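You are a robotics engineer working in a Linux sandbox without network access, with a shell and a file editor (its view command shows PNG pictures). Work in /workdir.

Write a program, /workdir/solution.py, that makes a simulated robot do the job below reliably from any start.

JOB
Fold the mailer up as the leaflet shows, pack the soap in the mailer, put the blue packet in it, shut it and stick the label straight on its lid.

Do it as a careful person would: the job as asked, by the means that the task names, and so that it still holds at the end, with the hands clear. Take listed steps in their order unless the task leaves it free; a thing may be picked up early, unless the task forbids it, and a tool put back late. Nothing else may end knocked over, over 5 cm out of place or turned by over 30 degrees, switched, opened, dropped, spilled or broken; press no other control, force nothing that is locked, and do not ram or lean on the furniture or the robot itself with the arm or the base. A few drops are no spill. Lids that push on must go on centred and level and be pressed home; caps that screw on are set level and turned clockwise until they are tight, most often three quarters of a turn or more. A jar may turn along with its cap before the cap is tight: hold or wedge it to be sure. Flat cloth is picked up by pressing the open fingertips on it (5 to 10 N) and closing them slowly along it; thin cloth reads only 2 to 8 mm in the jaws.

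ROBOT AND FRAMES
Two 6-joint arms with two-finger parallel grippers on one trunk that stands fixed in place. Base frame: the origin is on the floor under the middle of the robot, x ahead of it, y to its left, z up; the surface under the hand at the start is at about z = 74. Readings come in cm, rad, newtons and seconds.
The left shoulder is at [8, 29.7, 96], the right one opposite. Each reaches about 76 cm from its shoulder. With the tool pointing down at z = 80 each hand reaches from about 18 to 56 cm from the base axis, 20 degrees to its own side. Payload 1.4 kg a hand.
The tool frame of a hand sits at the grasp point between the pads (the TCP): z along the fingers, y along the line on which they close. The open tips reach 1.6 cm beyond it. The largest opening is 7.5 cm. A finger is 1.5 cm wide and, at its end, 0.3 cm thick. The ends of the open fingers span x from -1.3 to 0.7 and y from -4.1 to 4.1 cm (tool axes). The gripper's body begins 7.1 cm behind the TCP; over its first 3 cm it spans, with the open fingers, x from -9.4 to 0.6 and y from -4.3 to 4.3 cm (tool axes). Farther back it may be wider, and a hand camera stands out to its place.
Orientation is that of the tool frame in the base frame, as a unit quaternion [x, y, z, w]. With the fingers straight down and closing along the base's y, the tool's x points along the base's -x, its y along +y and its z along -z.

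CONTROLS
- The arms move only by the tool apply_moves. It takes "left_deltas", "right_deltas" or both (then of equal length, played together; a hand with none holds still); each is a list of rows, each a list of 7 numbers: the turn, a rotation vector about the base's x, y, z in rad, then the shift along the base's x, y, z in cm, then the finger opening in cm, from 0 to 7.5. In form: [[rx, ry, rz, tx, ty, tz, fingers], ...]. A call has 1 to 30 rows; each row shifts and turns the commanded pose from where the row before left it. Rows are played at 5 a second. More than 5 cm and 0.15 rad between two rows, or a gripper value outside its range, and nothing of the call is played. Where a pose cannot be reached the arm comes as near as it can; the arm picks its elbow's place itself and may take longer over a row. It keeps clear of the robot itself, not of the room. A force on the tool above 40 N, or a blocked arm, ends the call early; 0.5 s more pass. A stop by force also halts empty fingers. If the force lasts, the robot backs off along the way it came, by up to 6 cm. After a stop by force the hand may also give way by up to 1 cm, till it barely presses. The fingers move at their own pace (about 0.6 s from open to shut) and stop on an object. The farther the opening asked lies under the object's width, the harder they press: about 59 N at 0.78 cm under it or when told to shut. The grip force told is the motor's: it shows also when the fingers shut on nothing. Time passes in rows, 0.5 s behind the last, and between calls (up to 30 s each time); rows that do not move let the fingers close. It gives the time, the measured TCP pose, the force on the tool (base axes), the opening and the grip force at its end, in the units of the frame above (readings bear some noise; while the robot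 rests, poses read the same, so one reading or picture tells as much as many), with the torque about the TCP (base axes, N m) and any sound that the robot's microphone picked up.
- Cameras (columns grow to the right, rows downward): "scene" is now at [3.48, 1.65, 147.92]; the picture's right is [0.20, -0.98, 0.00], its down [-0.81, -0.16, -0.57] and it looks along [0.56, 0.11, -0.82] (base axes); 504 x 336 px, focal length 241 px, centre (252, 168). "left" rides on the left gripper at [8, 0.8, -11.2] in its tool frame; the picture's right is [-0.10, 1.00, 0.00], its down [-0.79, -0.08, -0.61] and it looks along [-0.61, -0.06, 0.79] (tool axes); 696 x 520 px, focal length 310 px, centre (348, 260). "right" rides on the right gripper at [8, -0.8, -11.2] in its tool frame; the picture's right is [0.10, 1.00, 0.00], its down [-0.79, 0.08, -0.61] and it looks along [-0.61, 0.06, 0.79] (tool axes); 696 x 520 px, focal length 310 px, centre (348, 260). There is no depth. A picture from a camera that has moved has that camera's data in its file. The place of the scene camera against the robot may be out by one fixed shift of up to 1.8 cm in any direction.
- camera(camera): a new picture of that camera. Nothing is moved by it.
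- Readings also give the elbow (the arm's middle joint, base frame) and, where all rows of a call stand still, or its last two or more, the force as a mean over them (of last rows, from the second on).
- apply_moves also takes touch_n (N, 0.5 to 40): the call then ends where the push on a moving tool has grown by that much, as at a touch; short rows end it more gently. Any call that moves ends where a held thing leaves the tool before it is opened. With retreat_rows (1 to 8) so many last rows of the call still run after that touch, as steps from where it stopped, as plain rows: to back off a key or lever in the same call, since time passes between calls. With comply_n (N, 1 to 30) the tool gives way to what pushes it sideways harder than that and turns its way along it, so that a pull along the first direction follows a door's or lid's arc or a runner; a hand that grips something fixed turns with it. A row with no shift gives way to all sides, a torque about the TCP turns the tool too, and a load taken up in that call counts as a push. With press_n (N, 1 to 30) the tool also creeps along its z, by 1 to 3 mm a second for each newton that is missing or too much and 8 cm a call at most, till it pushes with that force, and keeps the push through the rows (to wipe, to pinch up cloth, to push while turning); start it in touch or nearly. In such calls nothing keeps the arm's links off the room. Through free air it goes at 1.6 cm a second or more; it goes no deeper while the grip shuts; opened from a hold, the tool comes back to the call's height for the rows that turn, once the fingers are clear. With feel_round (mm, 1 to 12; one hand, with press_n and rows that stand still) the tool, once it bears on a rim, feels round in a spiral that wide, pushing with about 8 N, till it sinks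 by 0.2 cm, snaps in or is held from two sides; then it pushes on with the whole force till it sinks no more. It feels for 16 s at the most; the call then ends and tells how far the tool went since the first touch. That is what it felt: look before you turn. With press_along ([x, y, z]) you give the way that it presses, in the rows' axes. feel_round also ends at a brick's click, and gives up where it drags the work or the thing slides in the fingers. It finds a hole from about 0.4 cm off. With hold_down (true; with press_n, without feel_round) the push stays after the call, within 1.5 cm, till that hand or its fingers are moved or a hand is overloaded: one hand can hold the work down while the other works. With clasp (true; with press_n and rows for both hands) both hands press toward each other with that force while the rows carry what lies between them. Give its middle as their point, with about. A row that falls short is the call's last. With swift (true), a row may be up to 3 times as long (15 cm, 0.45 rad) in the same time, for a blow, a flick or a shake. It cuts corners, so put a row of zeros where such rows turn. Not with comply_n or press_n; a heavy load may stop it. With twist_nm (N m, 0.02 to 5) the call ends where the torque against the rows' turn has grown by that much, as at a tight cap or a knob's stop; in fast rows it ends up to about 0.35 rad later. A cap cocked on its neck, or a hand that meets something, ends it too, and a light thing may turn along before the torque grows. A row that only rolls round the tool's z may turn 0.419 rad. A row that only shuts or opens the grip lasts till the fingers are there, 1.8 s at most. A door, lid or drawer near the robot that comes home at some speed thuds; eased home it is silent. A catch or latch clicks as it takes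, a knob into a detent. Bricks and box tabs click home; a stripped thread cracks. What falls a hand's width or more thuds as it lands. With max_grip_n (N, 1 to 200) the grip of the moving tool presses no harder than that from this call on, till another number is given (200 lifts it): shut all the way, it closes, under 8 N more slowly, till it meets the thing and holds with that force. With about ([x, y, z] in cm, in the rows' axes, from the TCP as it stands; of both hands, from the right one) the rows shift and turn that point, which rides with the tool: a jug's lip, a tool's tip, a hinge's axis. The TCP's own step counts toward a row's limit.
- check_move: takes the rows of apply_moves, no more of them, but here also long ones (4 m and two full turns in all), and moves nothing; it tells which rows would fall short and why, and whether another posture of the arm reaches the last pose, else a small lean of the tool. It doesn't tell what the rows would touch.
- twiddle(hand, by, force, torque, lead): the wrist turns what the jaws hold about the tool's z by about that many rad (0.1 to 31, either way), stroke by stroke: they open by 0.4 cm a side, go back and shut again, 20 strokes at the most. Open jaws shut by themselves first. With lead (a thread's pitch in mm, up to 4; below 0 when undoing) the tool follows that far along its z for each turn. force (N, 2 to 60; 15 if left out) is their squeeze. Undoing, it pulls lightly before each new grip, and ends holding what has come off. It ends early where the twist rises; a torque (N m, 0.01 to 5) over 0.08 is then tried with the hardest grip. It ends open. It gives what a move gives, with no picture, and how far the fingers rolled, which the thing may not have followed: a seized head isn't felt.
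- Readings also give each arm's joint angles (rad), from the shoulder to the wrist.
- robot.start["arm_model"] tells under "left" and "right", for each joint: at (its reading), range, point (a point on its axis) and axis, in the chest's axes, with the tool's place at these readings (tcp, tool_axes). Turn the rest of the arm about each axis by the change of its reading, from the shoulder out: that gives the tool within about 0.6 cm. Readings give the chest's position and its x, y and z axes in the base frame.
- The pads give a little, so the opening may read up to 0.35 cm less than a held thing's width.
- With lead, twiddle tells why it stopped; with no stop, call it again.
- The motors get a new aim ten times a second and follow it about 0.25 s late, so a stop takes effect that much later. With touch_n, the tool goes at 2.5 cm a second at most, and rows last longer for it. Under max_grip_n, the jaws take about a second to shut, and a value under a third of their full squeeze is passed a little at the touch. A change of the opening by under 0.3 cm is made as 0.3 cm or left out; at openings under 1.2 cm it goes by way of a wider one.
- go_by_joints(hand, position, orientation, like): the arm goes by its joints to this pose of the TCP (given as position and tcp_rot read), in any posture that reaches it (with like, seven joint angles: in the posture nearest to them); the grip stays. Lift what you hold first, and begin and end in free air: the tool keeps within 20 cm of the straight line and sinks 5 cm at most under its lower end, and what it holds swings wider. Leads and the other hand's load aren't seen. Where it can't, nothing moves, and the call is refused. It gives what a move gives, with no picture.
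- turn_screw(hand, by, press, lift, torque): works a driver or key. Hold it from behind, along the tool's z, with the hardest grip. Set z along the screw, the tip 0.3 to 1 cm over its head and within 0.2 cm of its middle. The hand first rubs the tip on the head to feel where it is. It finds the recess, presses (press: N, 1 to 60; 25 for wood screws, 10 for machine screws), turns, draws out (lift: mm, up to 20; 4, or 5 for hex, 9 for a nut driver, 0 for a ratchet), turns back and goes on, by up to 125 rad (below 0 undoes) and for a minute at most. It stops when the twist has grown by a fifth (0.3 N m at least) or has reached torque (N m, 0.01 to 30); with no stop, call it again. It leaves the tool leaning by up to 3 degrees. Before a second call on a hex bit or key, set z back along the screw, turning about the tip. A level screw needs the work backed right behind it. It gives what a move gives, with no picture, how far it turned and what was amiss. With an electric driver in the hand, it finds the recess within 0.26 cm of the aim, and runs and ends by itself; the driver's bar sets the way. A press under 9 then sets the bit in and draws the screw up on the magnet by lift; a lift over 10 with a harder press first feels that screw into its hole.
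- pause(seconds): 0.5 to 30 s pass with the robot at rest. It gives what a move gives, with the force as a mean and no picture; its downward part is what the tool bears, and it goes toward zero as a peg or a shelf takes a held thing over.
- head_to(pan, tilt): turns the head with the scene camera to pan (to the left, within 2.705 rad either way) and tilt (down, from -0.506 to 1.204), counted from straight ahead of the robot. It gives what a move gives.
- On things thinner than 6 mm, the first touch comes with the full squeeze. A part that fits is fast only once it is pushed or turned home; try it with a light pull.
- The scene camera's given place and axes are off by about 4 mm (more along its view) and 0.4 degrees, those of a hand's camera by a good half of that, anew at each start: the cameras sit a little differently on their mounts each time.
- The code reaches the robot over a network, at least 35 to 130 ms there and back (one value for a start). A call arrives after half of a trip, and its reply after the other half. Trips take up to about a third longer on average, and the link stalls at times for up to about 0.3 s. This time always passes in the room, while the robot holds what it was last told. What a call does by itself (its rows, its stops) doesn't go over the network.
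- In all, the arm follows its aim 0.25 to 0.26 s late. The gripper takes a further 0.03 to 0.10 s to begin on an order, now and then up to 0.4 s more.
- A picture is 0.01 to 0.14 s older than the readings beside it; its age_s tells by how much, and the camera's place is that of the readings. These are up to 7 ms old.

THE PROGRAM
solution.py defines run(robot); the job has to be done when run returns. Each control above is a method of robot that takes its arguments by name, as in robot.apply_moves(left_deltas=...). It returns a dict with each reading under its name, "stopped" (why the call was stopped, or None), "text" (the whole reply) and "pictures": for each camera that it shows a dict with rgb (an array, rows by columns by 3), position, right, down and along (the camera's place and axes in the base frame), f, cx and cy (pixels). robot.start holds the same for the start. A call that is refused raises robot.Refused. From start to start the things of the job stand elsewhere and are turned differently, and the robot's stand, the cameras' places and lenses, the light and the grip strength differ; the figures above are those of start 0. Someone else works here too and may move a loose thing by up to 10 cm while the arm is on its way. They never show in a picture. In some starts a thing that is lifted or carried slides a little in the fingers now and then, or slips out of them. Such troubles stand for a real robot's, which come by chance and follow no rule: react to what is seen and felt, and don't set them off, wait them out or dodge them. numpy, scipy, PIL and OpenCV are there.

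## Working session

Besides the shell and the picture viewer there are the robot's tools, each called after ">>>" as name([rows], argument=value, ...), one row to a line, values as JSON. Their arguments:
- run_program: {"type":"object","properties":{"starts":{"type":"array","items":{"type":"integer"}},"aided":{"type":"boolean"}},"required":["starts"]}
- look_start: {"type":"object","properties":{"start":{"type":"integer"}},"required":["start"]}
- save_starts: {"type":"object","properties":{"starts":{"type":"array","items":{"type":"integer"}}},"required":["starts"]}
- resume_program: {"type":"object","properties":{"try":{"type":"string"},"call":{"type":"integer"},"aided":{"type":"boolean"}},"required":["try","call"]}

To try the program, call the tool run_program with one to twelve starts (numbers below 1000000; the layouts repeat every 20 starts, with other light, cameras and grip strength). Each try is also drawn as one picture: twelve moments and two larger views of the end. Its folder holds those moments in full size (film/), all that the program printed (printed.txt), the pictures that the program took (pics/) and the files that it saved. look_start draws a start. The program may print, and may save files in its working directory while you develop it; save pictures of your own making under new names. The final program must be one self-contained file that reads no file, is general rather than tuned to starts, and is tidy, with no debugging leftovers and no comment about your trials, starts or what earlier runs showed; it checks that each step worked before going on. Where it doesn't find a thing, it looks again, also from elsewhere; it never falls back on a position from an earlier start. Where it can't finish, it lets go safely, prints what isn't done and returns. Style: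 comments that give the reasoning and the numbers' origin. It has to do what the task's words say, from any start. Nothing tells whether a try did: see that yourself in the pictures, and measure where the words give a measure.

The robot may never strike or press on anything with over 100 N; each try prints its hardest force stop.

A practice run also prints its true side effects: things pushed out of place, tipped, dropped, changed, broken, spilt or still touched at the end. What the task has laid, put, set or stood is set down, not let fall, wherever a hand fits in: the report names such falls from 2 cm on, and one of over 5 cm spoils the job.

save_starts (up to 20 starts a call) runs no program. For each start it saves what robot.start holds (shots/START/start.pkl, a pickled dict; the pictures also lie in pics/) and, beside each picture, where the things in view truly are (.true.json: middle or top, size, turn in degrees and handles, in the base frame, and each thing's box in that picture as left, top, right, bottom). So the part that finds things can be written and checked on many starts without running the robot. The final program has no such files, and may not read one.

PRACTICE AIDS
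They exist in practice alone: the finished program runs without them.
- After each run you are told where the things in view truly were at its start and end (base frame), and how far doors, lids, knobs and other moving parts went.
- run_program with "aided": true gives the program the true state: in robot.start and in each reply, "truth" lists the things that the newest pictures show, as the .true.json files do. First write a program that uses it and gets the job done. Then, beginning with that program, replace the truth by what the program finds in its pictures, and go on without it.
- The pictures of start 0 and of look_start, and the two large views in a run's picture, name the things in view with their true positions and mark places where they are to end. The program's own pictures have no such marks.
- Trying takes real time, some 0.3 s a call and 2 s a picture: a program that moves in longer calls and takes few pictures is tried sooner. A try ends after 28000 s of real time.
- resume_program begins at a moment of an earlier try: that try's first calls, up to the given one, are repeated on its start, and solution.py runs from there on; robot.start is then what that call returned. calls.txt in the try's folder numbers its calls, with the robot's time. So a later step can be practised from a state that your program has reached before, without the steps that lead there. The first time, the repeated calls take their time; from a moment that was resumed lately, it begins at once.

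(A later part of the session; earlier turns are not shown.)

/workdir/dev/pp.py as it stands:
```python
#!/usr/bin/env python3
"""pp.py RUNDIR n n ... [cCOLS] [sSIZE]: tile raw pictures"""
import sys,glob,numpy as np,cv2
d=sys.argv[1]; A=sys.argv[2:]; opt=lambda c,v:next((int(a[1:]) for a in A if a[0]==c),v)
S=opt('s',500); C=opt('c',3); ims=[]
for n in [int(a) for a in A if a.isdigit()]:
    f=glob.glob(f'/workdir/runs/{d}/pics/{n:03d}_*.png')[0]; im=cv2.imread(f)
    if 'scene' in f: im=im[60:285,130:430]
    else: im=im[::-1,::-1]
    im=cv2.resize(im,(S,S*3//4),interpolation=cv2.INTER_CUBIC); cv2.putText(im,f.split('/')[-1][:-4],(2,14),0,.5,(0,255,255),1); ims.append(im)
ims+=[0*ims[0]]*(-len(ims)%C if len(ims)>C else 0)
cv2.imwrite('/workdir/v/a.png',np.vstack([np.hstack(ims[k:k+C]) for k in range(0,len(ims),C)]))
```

>>> run_program(starts=[277,278,279,280,281,282,283,284])

```text
start 277: the program ran to its end; ended at 1114 s after 627 calls; force stops 0; side effects: none; picture: runs/107_start277/film.png
truly, at the start (base frame, cm): mailer middle [29.0, 12.2, 74.1], turned -71.0 degrees; soap middle [48.9, 42.1, 74.9], turned -27.0 degrees; mailer inside top [29.4, 12.4, 74.3], turned -71.0 degrees; blue packet middle [38.9, 35.6, 74.8], turned -82.0 degrees; label middle [36.7, -18.1, 81.5], turned -58.0 degrees; mailer right front ear middle [25.4, -0.8, 74.1], turned to -0.0 degrees (shut 90.0, open 0.0); mailer right outer wall middle [32.9, 0.9, 74.1], turned to -0.0 degrees (shut 90.0, open 0.0); mailer right wall top middle [33.8, -1.9, 74.1], turned to -0.0 degrees (shut 90.0, open 0.0); mailer right inner wall middle [34.8, -4.7, 74.1], turned to 0.0 degrees (shut 90.0, open 0.0); mailer left inner wall middle [23.3, 29.2, 74.1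], turned to -0.0 degrees (shut 90.0, open 0.0); mailer front wall middle [21.7, 9.8, 74.1], turned to 0.0 degrees (shut 90.0, open 0.0); mailer right back ear middle [39.9, 4.1, 74.1], turned to 0.0 degrees (shut 90.0, open 0.0); mailer left wall top middle [24.2, 26.4, 74.1], turned to -0.0 degrees (shut 90.0, open 0.0); mailer left back ear middle [32.7, 25.3, 74.1], turned to 0.0 degrees (shut 90.0, open 0.0); label feeder middle [40.6, -15.7, 77.7], turned -58.0 degrees; mailer left outer wall middle [25.2, 23.6, 74.1], turned to -0.0 degrees (shut 90.0, open 0.0)
truly, at the end (base frame, cm): label middle [39.5, 8.4, 79.4], turned -89.0 degrees; bottle cap middle [33.7, -65.5, 75.1], turned 90.0 degrees; folded red t-shirt middle [36.9, 70.5, 77.1], turned -89.0 degrees; folded red t-shirt middle [37.2, 70.9, 75.0], turned -91.0 degrees; refill bottle middle [42.7, -71.5, 80.9], turned 4.0 degrees; refill bottle middle [51.2, -71.5, 80.9], turned 51.0 degrees; refill bottle middle [42.7, -80.0, 80.9], turned -90.0 degrees; mailer left wall top middle [39.2, 19.2, 79.5], turned to 80.6 degrees (shut 90.0, open 0.0); mailer left outer wall middle [39.2, 19.6, 76.8], turned to 89.5 degrees (shut 90.0, open 0.0); mailer left inner wall middle [39.2, 18.8, 77.0], turned to 98.5 degrees (shut 90.0, open 0.0); mailer left lid wing middle [39.2, 18.4, 77.3], turned to 88.8 degrees (shut 90.0, open 0.0); refill bottle middle [51.2, -80.0, 80.9], turned -43.0 degrees; label feeder middle [40.6, -15.7, 77.7], turned -58.0 degrees
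truly, parts that move: mailer right front ear turns from 90 (shut) to 0 (open) degrees: -0 at the start, -10.4 to 146.6 on the way, 89.4 at the end; mailer right outer wall turns from 90 (shut) to 0 (open) degrees: -0 at the start, -0.3 to 90.5 on the way, 89.5 at the end; mailer right wall top turns from 90 (shut) to 0 (open) degrees: -0 at the start, -0.2 to 98 on the way, 81.3 at the end; mailer right inner wall turns from 90 (shut) to 0 (open) degrees: 0 at the start, -0.1 to 110.2 on the way, 97.8 at the end; mailer left inner wall turns from 90 (shut) to 0 (open) degrees: -0 at the start, -0 to 107.2 on the way, 98.5 at the end; mailer front wall turns from 90 (shut) to 0 (open) degrees: 0 at the start, 0 to 141.4 on the way, 89.2 at the end; mailer right back ear turns from 90 (shut) to 0 (open) degrees: 0 at the start, -8.2 to 141.8 on the way, 89.5 at the end; mailer left wall top turns from 90 (shut) to 0 (open) degrees: -0 at the start, -0 to 99.4 on the way, 80.6 at the end
Trouble in packing the soap: the soap slipped out of the fingers.
The label lies 0.1 cm from its place, turned by 1.5 degrees.
The mailer is folded, packed, shut and labelled.

start 278: the program ran to its end; ended at 979 s after 592 calls; force stops 0; side effects: none; picture: runs/107_start278/film.png
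truly, at the start (base frame, cm): mailer middle [35.2, -0.6, 74.1], turned -115.0 degrees; soap middle [28.8, 42.2, 74.9], turned 43.0 degrees; mailer inside top [35.5, -0.8, 74.3], turned -115.0 degrees; blue packet middle [44.0, 27.0, 74.8], turned 45.0 degrees; label middle [40.4, -26.1, 81.5], turned -108.0 degrees; mailer left front ear middle [33.0, 12.8, 74.1], turned to -0.0 degrees (shut 90.0, open 0.0); mailer right front ear middle [23.4, -7.5, 74.1], turned to -0.0 degrees (shut 90.0, open 0.0); mailer left inner wall middle [42.8, 15.5, 74.1], turned to -0.0 degrees (shut 90.0, open 0.0); mailer right outer wall middle [30.0, -11.5, 74.1], turned to -0.0 degrees (shut 90.0, open 0.0); mailer front wall middle [28.1, 2.7, 74.1], turned to 0.0 degrees (shut 90.0, open 0.0); mailer left wall top middle [41.6, 12.9, 74.1], turned to -0.0 degrees (shut 90.0, open 0.0); mailer right wall top middle [28.7, -14.2, 74.1], turned to -0.0 degrees (shut 90.0, open 0.0); mailer left outer wall middle [40.3, 10.2, 74.1], turned to -0.0 degrees (shut 90.0, open 0.0); mailer right inner wall middle [27.5, -16.8, 74.1], turned to 0.0 degrees (shut 90.0, open 0.0); mailer right back ear middle [37.3, -14.0, 74.1], turned to 0.0 degrees (shut 90.0, open 0.0); mailer back wall middle [42.2, -4.0, 74.1], turned to -0.0 degrees (shut 90.0, open 0.0)
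truly, at the end (base frame, cm): label middle [38.8, 4.3, 79.4], turned -91.0 degrees; folded red t-shirt middle [36.9, 65.5, 77.1], turned -89.0 degrees; folded red t-shirt middle [37.2, 66.0, 75.0], turned -91.0 degrees; bottle cap middle [33.7, -70.5, 75.1], turned 90.0 degrees; refill bottle middle [42.7, -76.5, 80.9], turned 4.0 degrees; label feeder middle [44.7, -27.5, 77.7], turned -108.0 degrees; refill bottle middle [51.2, -76.5, 80.9], turned 51.0 degrees; mailer left wall top middle [38.8, 15.0, 79.5], turned to 80.3 degrees (shut 90.0, open 0.0); mailer left outer wall middle [38.8, 15.3, 76.8], turned to 89.5 degrees (shut 90.0, open 0.0)
truly, parts that move: mailer left front ear turns from 90 (shut) to 0 (open) degrees: -0 at the start, -11.3 to 144.7 on the way, 89.4 at the end; mailer right front ear turns from 90 (shut) to 0 (open) degrees: -0 at the start, -11.3 to 138.3 on the way, 89.4 at the end; mailer left inner wall turns from 90 (shut) to 0 (open) degrees: -0 at the start, -0 to 109.6 on the way, 98.8 at the end; mailer right outer wall turns from 90 (shut) to 0 (open) degrees: -0 at the start, -0 to 90.5 on the way, 89.5 at the end; mailer front wall turns from 90 (shut) to 0 (open) degrees: 0 at the start, 0 to 141.8 on the way, 89.3 at the end; mailer left wall top turns from 90 (shut) to 0 (open) degrees: -0 at the start, -0 to 99.5 on the way, 80.3 at the end; mailer right wall top turns from 90 (shut) to 0 (open) degrees: -0 at the start, -0.3 to 93.7 on the way, 81 at the end; mailer left outer wall turns from 90 (shut) to 0 (open) degrees: -0 at the start, -0.1 to 90.5 on the way, 89.5 at the end
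The label lies 0.2 cm from its place, turned by 0.5 degrees.
The mailer is folded, packed, shut and labelled.

start 279: the program ran to its end; ended at 997 s after 596 calls; force stops 0; side effects: none; picture: runs/107_start279/film.png
truly, at the start (base frame, cm): mailer middle [37.3, -0.3, 74.1], turned -142.0 degrees; soap middle [53.5, 24.1, 74.9], turned 136.0 degrees; mailer inside top [37.6, -0.7, 74.3], turned -142.0 degrees; blue packet middle [31.6, 21.1, 74.8], turned 125.0 degrees; label middle [33.5, -31.4, 81.5], turned -70.0 degrees; mailer left front ear middle [41.5, 12.6, 74.1], turned to -0.0 degrees (shut 90.0, open 0.0); mailer front wall middle [32.6, 5.8, 74.1], turned to 0.0 degrees (shut 90.0, open 0.0); mailer right wall top middle [25.5, -9.5, 74.1], turned to -0.0 degrees (shut 90.0, open 0.0); mailer right outer wall middle [27.8, -7.7, 74.1], turned to -0.0 degrees (shut 90.0, open 0.0); mailer right inner wall middle [23.2, -11.3, 74.1], turned to 0.0 degrees (shut 90.0, open 0.0); mailer left outer wall middle [46.8, 7.0, 74.1], turned to -0.0 degrees (shut 90.0, open 0.0); mailer left wall top middle [49.2, 8.8, 74.1], turned to -0.0 degrees (shut 90.0, open 0.0); mailer right front ear middle [23.8, -1.1, 74.1], turned to -0.0 degrees (shut 90.0, open 0.0); mailer right back ear middle [33.1, -13.3, 74.1], turned to 0.0 degrees (shut 90.0, open 0.0); mailer left inner wall middle [51.5, 10.6, 74.1], turned to 0.0 degrees (shut 90.0, open 0.0); mailer right lid wing middle [38.8, -18.8, 74.1], turned to 0.0 degrees (shut 90.0, open 0.0)
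truly, at the end (base frame, cm): label middle [41.0, 3.1, 79.4], turned -92.0 degrees; folded red t-shirt middle [41.9, 60.5, 77.1], turned -89.0 degrees; folded red t-shirt middle [42.2, 61.0, 75.0], turned -91.0 degrees; label feeder middle [37.8, -29.9, 77.7], turned -70.0 degrees; bottle cap middle [38.7, -75.5, 75.1], turned 90.0 degrees; refill bottle middle [47.7, -81.5, 80.9], turned 4.0 degrees; mailer left wall top middle [41.2, 14.0, 79.5], turned to 82.4 degrees (shut 90.0, open 0.0)
truly, parts that move: mailer left front ear turns from 90 (shut) to 0 (open) degrees: -0 at the start, -11.6 to 145.9 on the way, 89.4 at the end; mailer front wall turns from 90 (shut) to 0 (open) degrees: 0 at the start, 0 to 141.9 on the way, 89.3 at the end; mailer right wall top turns from 90 (shut) to 0 (open) degrees: -0 at the start, -0.3 to 98.8 on the way, 81.2 at the end; mailer right outer wall turns from 90 (shut) to 0 (open) degrees: -0 at the start, -0 to 90.5 on the way, 89.5 at the end; mailer right inner wall turns from 90 (shut) to 0 (open) degrees: 0 at the start, 0 to 106.6 on the way, 98 at the end; mailer left outer wall turns from 90 (shut) to 0 (open) degrees: -0 at the start, -0 to 90.5 on the way, 89.5 at the end; mailer left wall top turns from 90 (shut) to 0 (open) degrees: -0 at the start, -0 to 98.7 on the way, 82.4 at the end; mailer right front ear turns from 90 (shut) to 0 (open) degrees: -0 at the start, -11.6 to 140.4 on the way, 89.4 at the end
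The label lies 0.1 cm from its place, turned by 0.5 degrees.
The mailer is folded, packed, shut and labelled.

start 280: the program ran to its end; ended at 1005 s after 598 calls; force stops 0; side effects: none; picture: runs/107_start280/film.png
truly, at the start (base frame, cm): mailer middle [51.2, 6.9, 74.1], turned 37.0 degrees; soap middle [44.0, 39.7, 74.9], turned 64.0 degrees; mailer inside top [51.0, 7.2, 74.3], turned 37.0 degrees; blue packet middle [59.2, 44.9, 74.8], turned 0.0 degrees; label middle [54.5, -24.5, 81.5], turned -110.0 degrees; mailer left inner wall middle [36.8, -3.8, 74.1], turned to -0.0 degrees (shut 90.0, open 0.0); mailer left wall top middle [39.2, -2.1, 74.1], turned to -0.0 degrees (shut 90.0, open 0.0); mailer left back ear middle [37.6, 6.3, 74.1], turned to 0.0 degrees (shut 90.0, open 0.0); mailer left outer wall middle [41.6, -0.3, 74.1], turned to -0.0 degrees (shut 90.0, open 0.0); mailer left lid wing middle [33.8, 13.3, 74.1], turned to 0.0 degrees (shut 90.0, open 0.0); mailer tuck flap middle [37.7, 25.1, 74.1], turned to -0.0 degrees (shut 90.0, open 0.0); mailer left front ear middle [46.8, -6.0, 74.1], turned to -0.0 degrees (shut 90.0, open 0.0); mailer lid middle [42.0, 19.3, 74.1], turned to -0.0 degrees (shut 90.0, open 0.0); mailer back wall middle [46.5, 13.1, 74.1], turned to -0.0 degrees (shut 90.0, open 0.0); mailer right lid wing middle [50.1, 25.3, 74.1], turned to 0.0 degrees (shut 90.0, open 0.0); mailer front wall middle [55.8, 0.6, 74.1], turned to 0.0 degrees (shut 90.0, open 0.0)
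truly, at the end (base frame, cm): label middle [41.2, 3.9, 79.4], turned -90.0 degrees; folded red t-shirt middle [46.9, 65.5, 77.1], turned -89.0 degrees; bottle cap middle [43.7, -70.5, 75.1], turned 90.0 degrees; folded red t-shirt middle [47.2, 66.0, 75.0], turned -91.0 degrees; refill bottle middle [52.7, -76.5, 80.9], turned 4.0 degrees; mailer left wall top middle [41.1, 14.8, 79.5], turned to 82.7 degrees (shut 90.0, open 0.0); mailer left outer wall middle [41.1, 15.1, 76.8], turned to 89.5 degrees (shut 90.0, open 0.0)
truly, parts that move: mailer left inner wall turns from 90 (shut) to 0 (open) degrees: -0 at the start, -0 to 106.7 on the way, 96.5 at the end; mailer left wall top turns from 90 (shut) to 0 (open) degrees: -0 at the start, -0 to 99.4 on the way, 82.7 at the end; mailer left back ear turns from 90 (shut) to 0 (open) degrees: 0 at the start, -8.4 to 136.9 on the way, 89.4 at the end; mailer left outer wall turns from 90 (shut) to 0 (open) degrees: -0 at the start, -0 to 90.5 on the way, 89.5 at the end; mailer left lid wing turns from 90 (shut) to 0 (open) degrees: 0 at the start, 0 to 135.9 on the way, 88.8 at the end; mailer tuck flap turns from 90 (shut) to 0 (open) degrees: -0 at the start, -0 to 142.5 on the way, 88.2 at the end; mailer left front ear turns from 90 (shut) to 0 (open) degrees: -0 at the start, -11.8 to 142.3 on the way, 89.4 at the end; mailer lid turns from 90 (shut) to 0 (open) degrees: -0 at the start, -6.3 to 91.5 on the way, 91.3 at the end
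Trouble in folding the right ears: the back ear did not stay folded.
The label lies 0.2 cm from its place, turned by 0.0 degrees.
The mailer is folded, packed, shut and labelled.

start 281: the program ran to its end; ended at 1044 s after 618 calls; force stops 0; side effects: none; picture: runs/107_start281/film.png
truly, at the start (base frame, cm): mailer middle [39.9, 10.6, 74.1], turned 81.0 degrees; soap middle [35.4, 48.8, 74.9], turned 86.0 degrees; mailer inside top [39.5, 10.7, 74.3], turned 81.0 degrees; blue packet middle [31.9, 33.8, 74.8], turned 36.0 degrees; label middle [34.0, -24.0, 81.5], turned -110.0 degrees; mailer left back ear middle [30.5, 0.7, 74.1], turned to 0.0 degrees (shut 90.0, open 0.0); mailer left lid wing middle [23.0, 3.1, 74.1], turned to 0.0 degrees (shut 90.0, open 0.0); mailer left wall top middle [37.5, -4.2, 74.1], turned to -0.0 degrees (shut 90.0, open 0.0); mailer left outer wall middle [38.0, -1.2, 74.1], turned to -0.0 degrees (shut 90.0, open 0.0); mailer left inner wall middle [37.1, -7.0, 74.1], turned to -0.0 degrees (shut 90.0, open 0.0); mailer back wall middle [32.1, 11.8, 74.1], turned to -0.0 degrees (shut 90.0, open 0.0); mailer lid middle [24.6, 13.0, 74.1], turned to -0.0 degrees (shut 90.0, open 0.0); mailer right inner wall middle [42.7, 28.3, 74.1], turned to 0.0 degrees (shut 90.0, open 0.0); mailer right back ear middle [34.1, 22.9, 74.1], turned to 0.0 degrees (shut 90.0, open 0.0); mailer right wall top middle [42.2, 25.4, 74.1], turned to -0.0 degrees (shut 90.0, open 0.0); mailer right lid wing middle [26.1, 23.0, 74.1], turned to 0.0 degrees (shut 90.0, open 0.0)
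truly, at the end (base frame, cm): label middle [40.2, 3.7, 79.4], turned -90.0 degrees; bottle cap middle [33.7, -65.5, 75.1], turned 90.0 degrees; folded red t-shirt middle [36.9, 70.5, 77.1], turned -89.0 degrees; folded red t-shirt middle [37.2, 71.0, 75.0], turned -91.0 degrees; refill bottle middle [42.7, -71.5, 80.9], turned 4.0 degrees; label feeder middle [38.3, -25.5, 77.7], turned -110.0 degrees; refill bottle middle [42.7, -80.0, 80.9], turned -90.0 degrees; refill bottle middle [51.2, -71.5, 80.9], turned 51.0 degrees; refill bottle middle [51.2, -80.0, 80.9], turned -43.0 degrees; mailer left wall top middle [40.7, 14.6, 79.5], turned to 81.3 degrees (shut 90.0, open 0.0); mailer left outer wall middle [40.7, 14.9, 76.8], turned to 89.5 degrees (shut 90.0, open 0.0)
truly, parts that move: mailer left back ear turns from 90 (shut) to 0 (open) degrees: 0 at the start, -1.1 to 135.9 on the way, 89.5 at the end; mailer left lid wing turns from 90 (shut) to 0 (open) degrees: 0 at the start, 0 to 136.6 on the way, 88.8 at the end; mailer left wall top turns from 90 (shut) to 0 (open) degrees: -0 at the start, -0 to 99.3 on the way, 81.3 at the end; mailer left outer wall turns from 90 (shut) to 0 (open) degrees: -0 at the start, -0 to 90.5 on the way, 89.5 at the end; mailer left inner wall turns from 90 (shut) to 0 (open) degrees: -0 at the start, -0 to 110.3 on the way, 97.8 at the end; mailer back wall turns from 90 (shut) to 0 (open) degrees: -0 at the start, -0 to 91.4 on the way, 91.2 at the end; mailer lid turns from 90 (shut) to 0 (open) degrees: -0 at the start, -3.7 to 91.5 on the way, 91.4 at the end; mailer right inner wall turns from 90 (shut) to 0 (open) degrees: 0 at the start, 0 to 106.2 on the way, 98.1 at the end
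The label lies 0.8 cm from its place, turned by 0.5 degrees.
The mailer is folded, packed, shut and labelled.

start 282: the program ran to its end; ended at 924 s after 561 calls; force stops 0; side effects: none; picture: runs/107_start282/film.png
truly, at the start (base frame, cm): mailer middle [33.8, 5.0, 74.1], turned -72.0 degrees; soap middle [30.9, 49.6, 74.9], turned 72.0 degrees; mailer inside top [34.2, 5.1, 74.3], turned -72.0 degrees; blue packet middle [49.9, 28.8, 74.8], turned -59.0 degrees; label middle [52.3, -25.3, 81.5], turned -88.0 degrees; mailer right front ear middle [30.0, -8.0, 74.1], turned to -0.0 degrees (shut 90.0, open 0.0); mailer front wall middle [26.4, 2.6, 74.1], turned to 0.0 degrees (shut 90.0, open 0.0); mailer right outer wall middle [37.6, -6.4, 74.1], turned to -0.0 degrees (shut 90.0, open 0.0); mailer left inner wall middle [28.3, 22.0, 74.1], turned to -0.0 degrees (shut 90.0, open 0.0); mailer right wall top middle [38.5, -9.2, 74.1], turned to -0.0 degrees (shut 90.0, open 0.0); mailer left wall top middle [29.2, 19.3, 74.1], turned to -0.0 degrees (shut 90.0, open 0.0); mailer right inner wall middle [39.4, -12.0, 74.1], turned to 0.0 degrees (shut 90.0, open 0.0); mailer left outer wall middle [30.1, 16.4, 74.1], turned to -0.0 degrees (shut 90.0, open 0.0); mailer left back ear middle [37.6, 18.1, 74.1], turned to 0.0 degrees (shut 90.0, open 0.0); mailer left front ear middle [23.1, 13.3, 74.1], turned to -0.0 degrees (shut 90.0, open 0.0); mailer right back ear middle [44.6, -3.3, 74.1], turned to 0.0 degrees (shut 90.0, open 0.0)
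truly, at the end (base frame, cm): label middle [38.9, 4.6, 79.4], turned -89.0 degrees; bottle cap middle [38.7, -65.5, 75.1], turned 90.0 degrees; folded red t-shirt middle [41.9, 70.5, 77.1], turned -89.0 degrees; folded red t-shirt middle [42.2, 71.0, 75.0], turned -91.0 degrees; refill bottle middle [47.7, -71.5, 80.9], turned 4.0 degrees; refill bottle middle [47.7, -80.0, 80.9], turned -90.0 degrees; refill bottle middle [56.2, -71.5, 80.9], turned 51.0 degrees; mailer left wall top middle [38.4, 15.2, 79.5], turned to 80.4 degrees (shut 90.0, open 0.0); mailer left outer wall middle [38.4, 15.5, 76.8], turned to 89.5 degrees (shut 90.0, open 0.0)
truly, parts that move: mailer right front ear turns from 90 (shut) to 0 (open) degrees: -0 at the start, -11.8 to 140.8 on the way, 89.4 at the end; mailer front wall turns from 90 (shut) to 0 (open) degrees: 0 at the start, 0 to 142 on the way, 89.3 at the end; mailer right outer wall turns from 90 (shut) to 0 (open) degrees: -0 at the start, -0.1 to 90.5 on the way, 89.5 at the end; mailer left inner wall turns from 90 (shut) to 0 (open) degrees: -0 at the start, -0 to 109.8 on the way, 98.7 at the end; mailer right wall top turns from 90 (shut) to 0 (open) degrees: -0 at the start, -0.3 to 98.3 on the way, 80.8 at the end; mailer left wall top turns from 90 (shut) to 0 (open) degrees: -0 at the start, -0.1 to 99.4 on the way, 80.4 at the end; mailer right inner wall turns from 90 (shut) to 0 (open) degrees: 0 at the start, -0.1 to 109.3 on the way, 98.3 at the end; mailer left outer wall turns from 90 (shut) to 0 (open) degrees: -0 at the start, -0 to 90.5 on the way, 89.5 at the end
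The label lies 0.3 cm from its place, turned by 0.5 degrees.
The mailer is folded, packed, shut and labelled.

start 283: the program ran to its end; ended at 593 s after 287 calls; force stops 2, the hardest at 47 N; side effects: none; picture: runs/107_start283/film.png
truly, at the start (base frame, cm): mailer middle [37.1, 0.1, 74.1], turned -84.0 degrees; soap middle [57.1, 25.3, 74.9], turned -99.0 degrees; mailer inside top [37.5, 0.1, 74.3], turned -84.0 degrees; blue packet middle [35.8, 36.7, 74.8], turned -66.0 degrees; label middle [54.3, -26.1, 81.5], turned -86.0 degrees; mailer right front ear middle [30.6, -11.9, 74.1], turned to -0.0 degrees (shut 90.0, open 0.0); mailer right outer wall middle [38.3, -11.8, 74.1], turned to -0.0 degrees (shut 90.0, open 0.0); mailer right wall top middle [38.7, -14.8, 74.1], turned to -0.0 degrees (shut 90.0, open 0.0); mailer front wall middle [29.3, -0.7, 74.1], turned to 0.0 degrees (shut 90.0, open 0.0); mailer right inner wall middle [39.0, -17.7, 74.1], turned to 0.0 degrees (shut 90.0, open 0.0); mailer right back ear middle [45.9, -10.2, 74.1], turned to 0.0 degrees (shut 90.0, open 0.0); mailer back wall middle [44.8, 0.9, 74.1], turned to -0.0 degrees (shut 90.0, open 0.0); folded red t-shirt middle [41.9, 55.5, 77.1], turned -89.0 degrees; mailer left front ear middle [28.3, 10.4, 74.1], turned to -0.0 degrees (shut 90.0, open 0.0); mailer right lid wing middle [53.6, -8.3, 74.1], turned to 0.0 degrees (shut 90.0, open 0.0); mailer left outer wall middle [35.8, 12.0, 74.1], turned to -0.0 degrees (shut 90.0, open 0.0)
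truly, at the end (base frame, cm): mailer middle [38.2, 4.2, 74.1], turned -90.0 degrees; soap middle [50.8, 36.8, 74.9], turned -89.0 degrees; mailer inside top [38.6, 4.2, 74.3], turned -90.0 degrees; blue packet middle [35.8, 36.7, 74.8], turned -66.0 degrees; label middle [54.3, -26.1, 81.5], turned -86.0 degrees; folded red t-shirt middle [41.9, 55.5, 77.1], turned -89.0 degrees; folded red t-shirt middle [42.2, 55.9, 75.0], turned -91.0 degrees; bottle cap middle [38.7, -80.5, 75.1], turned 90.0 degrees; mailer left inner wall middle [38.3, 22.0, 74.2], turned to 0.0 degrees (shut 90.0, open 0.0); mailer left wall top middle [38.3, 19.1, 74.2], turned to 0.1 degrees (shut 90.0, open 0.0); mailer left front ear middle [32.9, 15.4, 76.7], turned to 1.3 degrees (shut 90.0, open 0.0)
truly, parts that move: mailer right front ear turns from 90 (shut) to 0 (open) degrees: -0 at the start, -11.8 to -0 on the way, -0.8 at the end; mailer right outer wall turns from 90 (shut) to 0 (open) degrees: -0 at the start, -0 to 2.6 on the way, 0.2 at the end; mailer right wall top turns from 90 (shut) to 0 (open) degrees: -0 at the start, -0.3 to 2.7 on the way, -0.3 at the end; mailer front wall turns from 90 (shut) to 0 (open) degrees: 0 at the start, 0 to 142 on the way, 84.4 at the end; mailer right inner wall turns from 90 (shut) to 0 (open) degrees: 0 at the start, -0.1 to 1.1 on the way, 0.3 at the end; mailer right back ear turns from 90 (shut) to 0 (open) degrees: 0 at the start, -1.3 to 0 on the way, -0 at the end; mailer back wall turns from 90 (shut) to 0 (open) degrees: -0 at the start, -0 to 72.9 on the way, 16.9 at the end; mailer left front ear turns from 90 (shut) to 0 (open) degrees: -0 at the start, -11.8 to 1.5 on the way, 1.3 at the end
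Trouble in folding the back wall: the left hand was stopped.
Trouble in folding the left ears: the left hand was stopped.
Trouble in folding the left ears: the table is in the left hand's way.
Trouble in folding the left ears: the table is in the left hand's way.
Trouble in folding the left ears: the table is in the left hand's way.
Not done: folding the left ears, folding the right ears, locking the right side, locking the left side, packing the soap, packing the blue packet, folding the right wing and the tuck flap, folding the left wing, shutting the lid, laying the label on the lid, pressing the label down, checking that the label is straight.

start 284: the program ran to its end; ended at 968 s after 581 calls; force stops 0; side effects: none; picture: runs/107_start284/film.png
truly, at the start (base frame, cm): mailer middle [41.8, 13.7, 74.1], turned -76.0 degrees; soap middle [52.6, 47.2, 74.9], turned 104.0 degrees; mailer inside top [42.2, 13.8, 74.3], turned -76.0 degrees; blue packet middle [52.7, 35.8, 74.8], turned -166.0 degrees; label middle [41.8, -21.0, 81.5], turned -69.0 degrees; mailer right front ear middle [37.0, 1.0, 74.1], turned to -0.0 degrees (shut 90.0, open 0.0); mailer front wall middle [34.2, 11.9, 74.1], turned to 0.0 degrees (shut 90.0, open 0.0); mailer right outer wall middle [44.6, 2.1, 74.1], turned to -0.0 degrees (shut 90.0, open 0.0); mailer right wall top middle [45.3, -0.8, 74.1], turned to -0.0 degrees (shut 90.0, open 0.0); mailer right inner wall middle [46.0, -3.7, 74.1], turned to 0.0 degrees (shut 90.0, open 0.0); mailer left front ear middle [31.7, 22.8, 74.1], turned to -0.0 degrees (shut 90.0, open 0.0); mailer right back ear middle [51.9, 4.6, 74.1], turned to 0.0 degrees (shut 90.0, open 0.0); mailer back wall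 middle [49.4, 15.6, 74.1], turned to -0.0 degrees (shut 90.0, open 0.0); mailer left outer wall middle [39.0, 25.4, 74.1], turned to -0.0 degrees (shut 90.0, open 0.0); label feeder middle [46.1, -19.4, 77.7], turned -69.0 degrees; mailer left wall top middle [38.3, 28.3, 74.1], turned to -0.0 degrees (shut 90.0, open 0.0)
truly, at the end (base frame, cm): label middle [39.7, 3.3, 79.4], turned -90.0 degrees; bottle cap middle [43.7, -65.5, 75.1], turned 90.0 degrees; folded red t-shirt middle [46.9, 70.5, 77.1], turned -89.0 degrees; folded red t-shirt middle [47.2, 70.9, 75.0], turned -91.0 degrees; refill bottle middle [52.7, -71.5, 80.9], turned 4.0 degrees; mailer left wall top middle [39.5, 14.3, 79.5], turned to 79.6 degrees (shut 90.0, open 0.0); mailer left outer wall middle [39.5, 14.6, 76.8], turned to 89.6 degrees (shut 90.0, open 0.0)
truly, parts that move: mailer right front ear turns from 90 (shut) to 0 (open) degrees: -0 at the start, -10.3 to 138.9 on the way, 89.4 at the end; mailer front wall turns from 90 (shut) to 0 (open) degrees: 0 at the start, 0 to 141.4 on the way, 89.3 at the end; mailer right outer wall turns from 90 (shut) to 0 (open) degrees: -0 at the start, -0 to 90.5 on the way, 89.6 at the end; mailer right wall top turns from 90 (shut) to 0 (open) degrees: -0 at the start, -0.4 to 97.7 on the way, 80.2 at the end; mailer right inner wall turns from 90 (shut) to 0 (open) degrees: 0 at the start, -0.2 to 109.5 on the way, 98.9 at the end; mailer left front ear turns from 90 (shut) to 0 (open) degrees: -0 at the start, -10.3 to 141.9 on the way, 89.4 at the end; mailer right back ear turns from 90 (shut) to 0 (open) degrees: 0 at the start, -8.1 to 137 on the way, 89.4 at the end; mailer back wall turns from 90 (shut) to 0 (open) degrees: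 -0 at the start, -0 to 121.7 on the way, 91.2 at the end
Trouble in packing the soap: the soap slipped out of the fingers.
The label lies 0.2 cm from its place, turned by 0.5 degrees.
The mailer is folded, packed, shut and labelled.
```

```bash
cd /workdir; cp solution.py dev/solution_106.py; grep -n "^def \|^[A-Z_]* =" dev/lib/f_tray.py | head -60; sed -n "$(grep -n '^def behind_lid' dev/lib/f_tray.py | cut -d: -f1),$(grep -n '^PUSHES' dev/lib/f_tray.py | cut -d: -f1)p" dev/lib/f_tray.py; ls runs/107_start283/pics | grep png | tail -32 | tr '\n' ' '
```

```text
5:MIDDLE = np.array([0.0, 3.84, 0.0])     # of the smallest circle round the flat blank
6:WALLS = ("front", "back")
9:def arc(x, crease, radius, angle, toward=1):
15:def keyed(key, table):
21:def pressing(frame, points, gap=0.0):
31:def hold(rig, arm, points, gaps, force, beside=(), lid_angles=(), height=3.0):
46:def blank_way(rig, goal):
72:def blank_frame(row):
76:def slide_blank(rig, goal):
92:SMALL_PANELS = np.array([(end * x, y, 0) for end in (1, -1)
94:BETWEEN_WALLS = np.array([(x, 0, 0) for x in (-17.5, -12, -2, 2, 12, 17.5)])
97:def leading(way):
104:def drag(rig, rows):
135:def scoop(out, z, yaw=4, lean=12, pitch=0):
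142:SCOOPING = [(-2.1, 0.7), (-2.1, 1.0, 2, 12, 18), (-1.5, 1.3, -12, 25, 25), (-1, 1.45, -8, 42, 30)]
145:def under_tuck(angle, out=-0.8):
151:RAISING = [under_tuck(angle) for angle in range(14, 70, 11)]        # any farther, the lid meets the holding arm
152:BENT = 18       # a lid bent up this far can rock the front edge high enough for a finger to pass under
155:def scoop_lid(rig, arm):
172:def lift_lid(rig):
193:def under_front(rock, depth, gap, out, lean):
199:def front_grip(angle, gap=0, radius=2.6, x=5.0, pitch=30):
204:def see_walls(rig):
210:def fold_front(rig):
252:def behind_lid(angle, x=5.5):
259:BESIDE_LID = [hand(x, 22, z, 0, 48, 15, 0, TOE) for x, z in ((11, 4), (9.5, 2), (5.5, 2))]
262:def fold_back(rig):
286:def take_front(rig, arm):
300:def hold_front(rig, arm, angle, site):
310:def leave_front(rig, arm, angle):
316:def fetch(rig, site):
323:def loose_creases(rig):
328:def pushing(panel, angles, point, attitude):
342:PUSHES = {
354:def flap_way(flap, angles):
363:def fold_flap(rig, arm, flap, loose):
385:def fold_ears(rig, arm):
395:def lid_grip(pitch, gap=0, out=0, back=90):
403:def take_lid(rig, pitch):
416:def leave_lid(rig, pitch):
424:LOCKED = (90, 81, 99)
425:SPRUNG = [(0, 0, 0), (25, 0, 0), (52, 0, 0), (52, 35, 10), (52, 55, 20), (52, 52, 64)]  # let go at any stage
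426:HALF_ROLLED = (92, 60, 20)
427:TIPPED = 14                 # how far the mailer is tipped to get a finger under a flat side
431:ROLLING = [(0, 65, 3, 0, 17.9, 2.8), (60, 28, 9, 1, 18.2, 1.2), (90, 15, 13, 4.3, 18.5, 0.5),
436:def side_creases(angles, end="+"):
440:def under_side(angles, clear=0.0):
446:def tilt(angle, pivot):
451:def side_entry(angles, pivot):
457:def round_side(angle, gap):
462:def side_grip(gap, z=2.3):
467:def see_side(rig, arm, *likely):
473:def roll(rig, arm, angles, *stages):
481:def raise_side(rig, arm, angles, holding, pivot):
514:def lock_side(rig, arm, angles):
543:def expect_locked(rig, arm):
548:def first_side(rig):
566:def hold_side(rig):
577:def second_side(rig):
591:def leave_side(rig, arm):
def behind_lid(angle, x=5.5):
    """The shut fingers under the lid and back wall, which are folded as one by angle."""
    radius, lean, pitch = (np.interp(angle, *keys) for keys in (
        ([100, 130], [15.6, 11]), ([30, 130], [48, 8]), ([30, 80], [15, 0])))
    return hand(*arc(x, WALL_Y, radius, angle), 0, lean, pitch, 0, TOE)


BESIDE_LID = [hand(x, 22, z, 0, 48, 15, 0, TOE) for x, z in ((11, 4), (9.5, 2), (5.5, 2))]


def fold_back(rig):
    left, right = rig.arms
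    if not alike(see_walls(rig).frame, rig.sites["walls"], 3, 8):
        slide_blank(rig, rig.sites["walls"])
    if rig.mailer["back"] > 72:
        return
    rig.approach(left, BESIDE_LID[0])
    rig.engage(left)
    hold(rig, right, [(17.5, 0), (17.5, -1.5)], [4.5, 2.5], 25, [behind_lid(angle) for angle in (60, 90, 120, 148)],
         range(60, 141, 10), 3 + 0.12 * rig.mailer["rock"])
    rig.see(WALLS)
    rig.engage(left)
    rig.move(left, BESIDE_LID + [behind_lid(angle) for angle in range(28, 149, 10)], 8)
    rig.wait(10)
    rig.move(left, [behind_lid(angle) for angle in range(140, 55, -10)], 8)
    left.anchor = None
    rig.see(WALLS, [dict(back=82), dict(back=55), {}])
    rig.lift_off(right)
    if not alike(rig.mailer.frame, rig.sites["walls"], 3, 8):
        raise Failed("the blank slid away under the hand")
    if rig.mailer["back"] < 72:
        raise Failed("the back wall did not stay up")


def take_front(rig, arm):
    for _ in range(2):
        frame = rig.see(loose_creases(rig)).frame
        # Near the trunk the hand has to lean away from it, and at arm's length toward it.
        above, astride = rig.choose(arm, [
            (0.08 * abs(lean), placed(frame @ shift(y=-0.5 - 0.07 * max(lean, 0)), arm,
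                                      [front_grip(90 + lean, 5, radius) for radius in (7.5, 2.6)]))
            for lean in (-6, 0, 6, 12)])
        rig.travel(arm, *above)
    rig.engage(arm)
    rig.go(arm, *astride, speed=6)
    rig.pinch(arm, 25, "front wall")


def hold_front(rig, arm, angle, site):
    """Take the mailer to a site by its front wall, and hold it down there."""
    if arm.anchor is None:
        take_front(rig, arm)
    rig.move(arm, [front_grip(angle)])
    rig.carry(arm, front_grip(angle), site)
    rig.move(arm, [moved(shift(z=-0.3), front_grip(angle))])
    rig.expect(dict(front=angle))


def leave_front(rig, arm, angle):
    rig.move(arm, [front_grip(angle), front_grip(angle, 3)])
    rig.move(arm, [front_grip(angle, 3, 8)])
    arm.anchor = None


def fetch(rig, site):
    """Have the right hand bring the folded tray to a site, unless it lies there."""
    if not alike(rig.see().frame, site, 1.5, 6):
        hold_front(rig, rig.right, 90, site)
        leave_front(rig, rig.right, 90)


def loose_creases(rig):
    """The creases that stand wherever they have sprung back to. A locked side holds the walls square."""
    return () if rig.mailer["inner+"] > 89 else WALLS


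def pushing(panel, angles, point, attitude):
    """The shut fingers against a panel's outer face, their tip over a point of the flat blank."""
    P = folded(angles)[panel]
    T = hand(*at(P, [*point, 0]), *attitude)[0]
    balls = HAND_BALLS[HAND_BALLS[:, 4] != 0]
    p = at(inv(P) @ T, balls[:, :3])
    normals, offsets = PANEL_SIDES[panel]
    over = (p[:, :2] @ normals.T - offsets).max(1) < 0.5 * balls[:, 3]
    return shift(*-P[:3, 2] * np.max((p[:, 2] + balls[:, 3])[over], initial=0)) @ T, 0


# For each flap: where to push it, from which side the hand comes, and rows of (flap's angle, yaw,
# lean, pitch) that keep the hand clear of the lid and of the other hand. The ears are pushed low:
# higher up, the push would tip their wall and not fold them.
PUSHES = {
204_scene.png 205_left.png 208_scene.png 209_left.png 214_scene.png 215_left.png 218_scene.png 219_left.png 224_scene.png 225_left.png 228_scene.png 229_left.png 230_right.png 234_scene.png 235_left.png 244_scene.png 249_scene.png 251_scene.png 254_scene.png 255_right.png 264_scene.png 265_left.png 266_right.png 275_scene.png 277_scene.png 278_right.png 289_scene.png 291_scene.png 292_right.png 303_scene.png 305_scene.png 306_right.png 
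```

View /workdir/runs/107_start283/film.png

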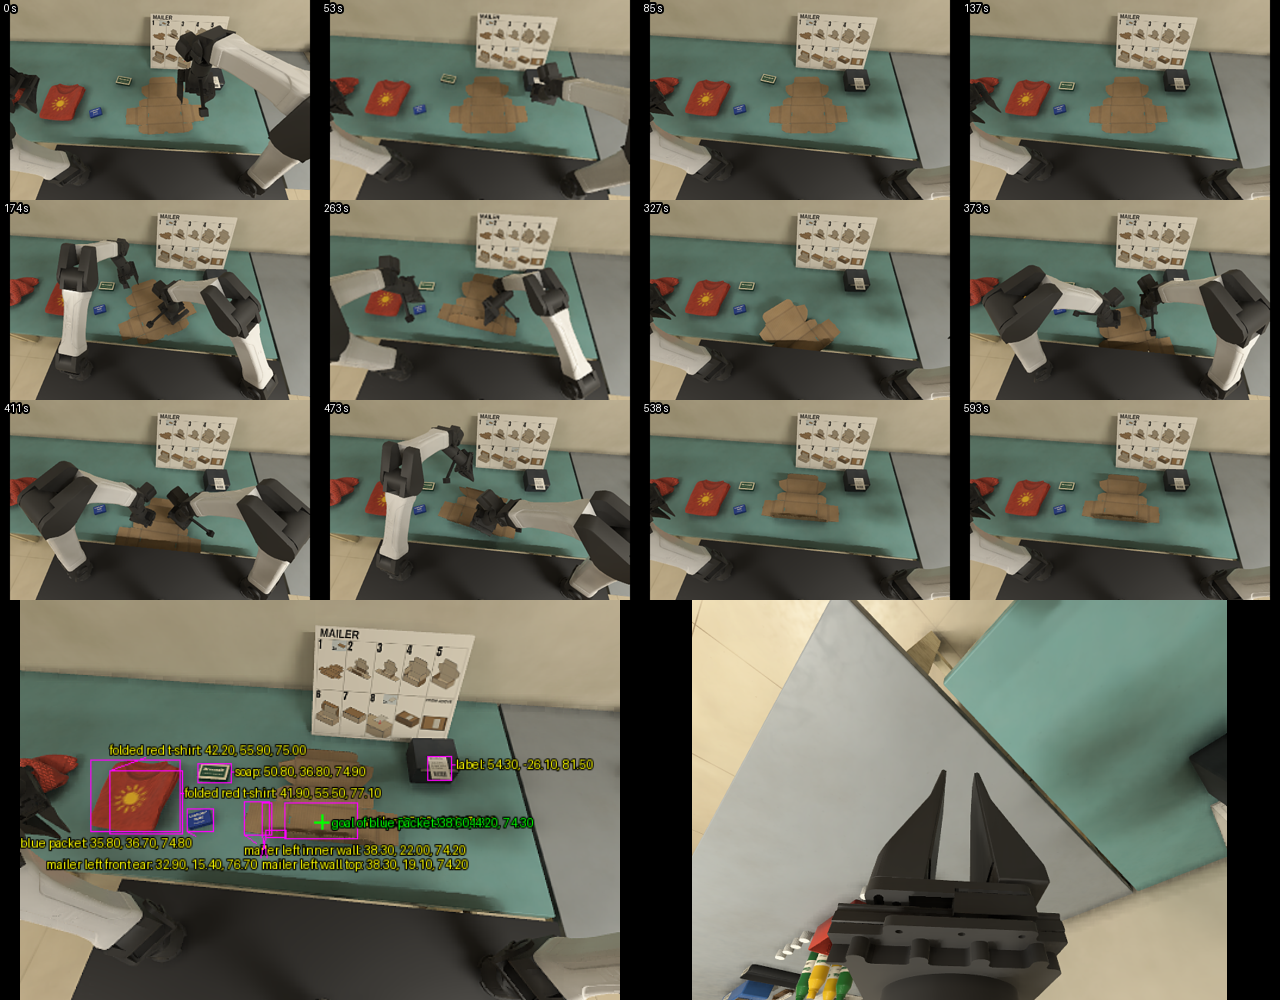

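```bash
cd /workdir; ls runs/107_start283/pics | grep png | awk -F_ '$1>=135 && $1<256' | tr '\n' ' '; echo; grep -v apply runs/107_start283/calls.txt | awk '$2>255 && $2<500 {printf "%s:%s ",$1,$2}'; echo; sed -n 19,45p dev/lib/f_tray.py; sed -n 76,133p dev/lib/f_tray.py; sed -n 204,250p dev/lib/f_tray.py; cat runs/107_start283/pics/204_scene.json | head -c 400
```

```text
140_scene.png 141_left.png 142_right.png 163_scene.png 164_right.png 165_scene.png 166_right.png 176_scene.png 184_scene.png 189_scene.png 190_left.png 196_scene.png 197_left.png 198_right.png 204_scene.png 205_left.png 208_scene.png 209_left.png 214_scene.png 215_left.png 218_scene.png 219_left.png 224_scene.png 225_left.png 228_scene.png 229_left.png 230_right.png 234_scene.png 235_left.png 244_scene.png 249_scene.png 251_scene.png 254_scene.png 255_right.png 
132:273.9 136:281.8 137:281.9 138:282.7 139:282.8 148:304.5 155:326.7 160:342.0 161:342.1 167:356.2 168:356.4 169:356.6 175:370.1 176:370.3 179:373.1 180:373.2 185:385.0 186:385.1 189:391.2 190:391.4 195:402.3 196:402.4 199:410.8 200:410.9 201:411.1 205:418.9 206:419.1 215:438.1 218:456.8 220:461.1 222:462.4 225:473.0 226:473.1 235:485.7 236:485.8 237:486.0 


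def pressing(frame, points, gap=0.0):
    """(cost, pose) options for pressing on card at these points.

    Pitched by 12 degrees, the hand has its wrist over the fingertips and does not give way.
    """
    tilts = [(0, 12), (0, 19), (0, 6), (0, 26)] + ([] if gap else [(7, 12), (-7, 12)])
    return [(0.04 * np.hypot(lean, pitch - 12) + 0.15 * k, frame @ hand(x, y, CARD, yaw, lean, pitch, gap, TOE)[0])
            for k, (x, y) in enumerate(points) for yaw in range(-180, 180, 15) for lean, pitch in tilts]


def hold(rig, arm, points, gaps, force, beside=(), lid_angles=(), height=3.0):
    """Pin the blank to the table at one of the points, clear of the other hand and of the lid.

    The wider the fingers' gap, the better they keep the blank from turning.
    """
    options = [(1.5 * cost + 0.3 * (max(gaps) - gap), [(T, gap)])
               for gap in gaps for cost, T in pressing(rig.mailer.frame, points, gap)]
    states = [rig.mailer.changed(dict(back=angle, rock=0)) for angle in lid_angles]
    (T, gap), = rig.choose(arm, options, states, placed(rig.mailer.frame, rig.other(arm), beside))
    rig.travel(arm, shift(z=height) @ T, gap)
    rig.go(arm, shift(z=0.3) @ T, speed=6)
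    rig.press(arm, force)
    rig.expect(dict(rock=0))


def slide_blank(rig, goal):
    """Slide and turn the blank to goal, under a fingertip of each hand."""
    for _ in range(15):
        off = inv(goal) @ rig.mailer.frame
        if np.linalg.norm(at(off, MIDDLE) - MIDDLE) < 1.5 and abs(yaw_of(off)) < 5:
            return
        rows = blank_way(rig, goal)
        rows = rows[:max(np.count_nonzero(np.abs(rows[:, 2] - rows[0, 2]) < 55), 2)]
        while not drag(rig, rows):
            if len(rows) == 2:
                raise Failed("the blank is out of reach")
            rows = rows[:2 * len(rows) // 3]
    raise Failed("the blank does not follow the hands")


# A pressed panel rubs on the table at its corners, so only the small ones follow a fingertip round a turn.
SMALL_PANELS = np.array([(end * x, y, 0) for end in (1, -1)
                         for x, y in ((11, -7.5), (12, 0), (17.5, 0), (11, 7.5), (10, 16))])
BETWEEN_WALLS = np.array([(x, 0, 0) for x in (-17.5, -12, -2, 2, 12, 17.5)])


def leading(way):
    """Aim ahead of each waypoint by what the soft wrist trails as it drags: up to 2.4 cm."""
    steps = np.diff([at(T, FINGERTIP) for T, _ in way], axis=0)
    lags = np.interp(np.cumsum(np.linalg.norm(steps, axis=1)), [0, 0.6, 4.3], [0, 1.2, 2.4])
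    return [moved(shift(*lag * unit(step)), grip) for grip, step, lag in zip(way[1:], steps, lags)]


def drag(rig, rows):
    """One stroke along these rows, if the hands can make it."""
    frames = [blank_frame(rows[k]) for k in np.unique(np.linspace(0, len(rows) - 1, 7).round().astype(int))]
    mailers = [rig.mailer.moved(frame) for frame in frames]
    midway = blend(frames[0], frames[-1], 0.5)
    ways, points = {}, SMALL_PANELS if rig.mailer["front"] < 45 else BETWEEN_WALLS
    for arm in rig.arms:
        handy = 38, rows[:, 1].mean() + 13 * arm.side, TABLE
        nearest = points[np.argsort(np.linalg.norm(at(midway, points) - handy, axis=1))[:3], :2]
        options = [(cost, [(shift(z=0.3) @ frame @ T, 0) for frame in frames])
                   for cost, T in pressing(np.eye(4), nearest)]
        try:
            ways[arm] = rig.choose(arm, [(cost, way[:1] + leading(way)) for cost, way in options],
                                   mailers, ways.get(rig.left, ()))
        except Failed:
            return False
        points = points[np.linalg.norm(at(frames[0], points) - ways[arm][0][0][:3, 3], axis=1) > 18]
    for arm in rig.arms:
        rig.travel(arm, shift(z=2.7) @ ways[arm][0][0], 0)
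        rig.engage(arm)
    if alike(rig.see().frame, frames[0], 1, 3):         # else it has been moved meanwhile
        rig.follow({arm: way[:1] for arm, way in ways.items()})
        rig.follow({arm: [STAY] * 5 + way[1:] + [STAY] for arm, way in ways.items()}, 4,
                   press_n=5, press_along=[0, 0, -1])
        rig.follow({arm: [(shift(z=3) @ arm.here, 0)] for arm in rig.arms})
        rig.see(guesses=[mailer.state for mailer in mailers[::-3]])
    for arm in rig.arms:
        arm.command, arm.anchor = arm.reading.copy(), None
    return True

def see_walls(rig):
    """Look at the blank, which lies on its floor or has rocked back onto its bent lid."""
    return rig.see([*WALLS, "rock"], [dict(front=front, rock=rock) for front in (rig.mailer["front"], 30)
                                      for rock in (0, rig.mailer["back"])])


def fold_front(rig):
    """Pressing the bent lid flat rocks the front wall off the table; pinch it and fold it over."""
    left, right = rig.arms
    if see_walls(rig)["front"] > 60:
        return
    lift_lid(rig)
    bend = rig.mailer["back"]
    rig.approach(right, under_front(bend, -2, 4, 1.2, -10))
    rig.engage(right)
    (T, _), = rig.choose(left, [(cost, [(T, 0)]) for cost, T in pressing(rig.mailer.frame, [(-4, 17)])],
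                         [rig.mailer.changed(dict(back=0, rock=0))], [(right.here, 4)])
    rig.travel(left, shift(*(8 * UP - rig.mailer.frame[:3, 1])) @ T, 0)
    rig.go(left, shift(z=0.3) @ T, speed=6)
    rig.engage(left)
    rig.expect(dict(rock=bend))
    rock = rig.see(["back", "rock"])["rock"]
    rig.engage(right)
    rig.move(right, [under_front(rock, 0.8, 4, 1.2, -10), under_front(rock, 2.7, 3.8, 0.2, -20)])
    rig.lift_off(left, 9)
    rig.approach(left, hand(22, 12, 12, 0, 20, 15))
    rig.pinch(right, 25, "front wall")

    def grip(angle, radius, gap=0):
        return front_grip(angle, gap, radius, 4.5, 35)

    right.anchor = right.anchor @ shift(y=1.5)
    rig.move(right, [grip(70, 4.2), grip(90, 4.2)])
    rig.mailer = rig.mailer.moved(right.anchor).changed(dict(front=86, rock=0))
    rig.carry(right, grip(90, 4.2), rig.sites["walls"])
    # With the crease set down on the table, the floor lies against it and the wall folds.
    rig.feel(right, shift(z=-2.7) @ right.aim, 5, 1.5)
    radius = rig.fingertip(right)[2] - CARD / 2
    rig.move(right, [grip(angle, radius) for angle in (102, 110, 122, 130, 138, 146)])
    rig.wait(10)
    rig.move(right, [grip(angle, radius) for angle in (130, 110, 88)])
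    rig.move(right, [(None, 6.5), STAY])        # wide, for the lid's weight rocks the blank back again
    rig.move(right, [grip(92, 11, 6.5)])
    right.anchor = None
    if see_walls(rig)["front"] <= 60:
        raise Failed("the front wall did not stay up")

{"position": [2.95, 0.74, 147.25], "right": [0.098, -0.9952, 0.0], "down": [-0.864, -0.085, -0.4963], "along": [0.4939, 0.0486, -0.8682], "f": 249.8, "cx": 252.0, "cy": 168.0, "age_s": 0.056}
```

```bash
cd /workdir; python3 dev/pp.py 107_start283 163 165 166 176 184 189 228 234 235 244 249 251 c4 s400; sed -n 132,160p runs/107_start283/calls.txt | tr '\n' ';';echo; sed -n 205,226p runs/107_start283/calls.txt | tr '\n' ';'
```

```text
132 273.9 s pause;133 278.1 s apply_moves;134 279.5 s apply_moves;135 281.7 s apply_moves;136 281.8 s camera;137 281.9 s camera;138 282.7 s camera;139 282.8 s camera;140 287.3 s apply_moves;141 295.3 s apply_moves;142 298.3 s apply_moves;143 299.9 s apply_moves;144 301.2 s apply_moves;145 302.4 s apply_moves;146 303.4 s apply_moves;147 304.4 s apply_moves;148 304.5 s camera;149 310.2 s apply_moves;150 311.4 s apply_moves;151 315.0 s apply_moves;152 318.6 s apply_moves;153 322.3 s apply_moves;154 326.6 s apply_moves;155 326.7 s camera;156 334.3 s apply_moves;157 336.1 s apply_moves;158 336.9 s apply_moves;159 341.9 s apply_moves;160 342.0 s camera;
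205 418.9 s camera;206 419.1 s camera;207 426.2 s apply_moves;208 427.4 s apply_moves;209 431.9 s apply_moves;210 433.4 s apply_moves;211 434.6 s apply_moves;212 435.8 s apply_moves;213 437.0 s apply_moves;214 438.0 s apply_moves;215 438.1 s camera;216 444.8 s apply_moves;217 446.2 s apply_moves;218 456.8 s pause;219 461.0 s apply_moves;220 461.1 s camera;221 462.3 s apply_moves;222 462.4 s camera;223 470.1 s apply_moves;224 472.9 s apply_moves;225 473.0 s camera;226 473.1 s camera;
```

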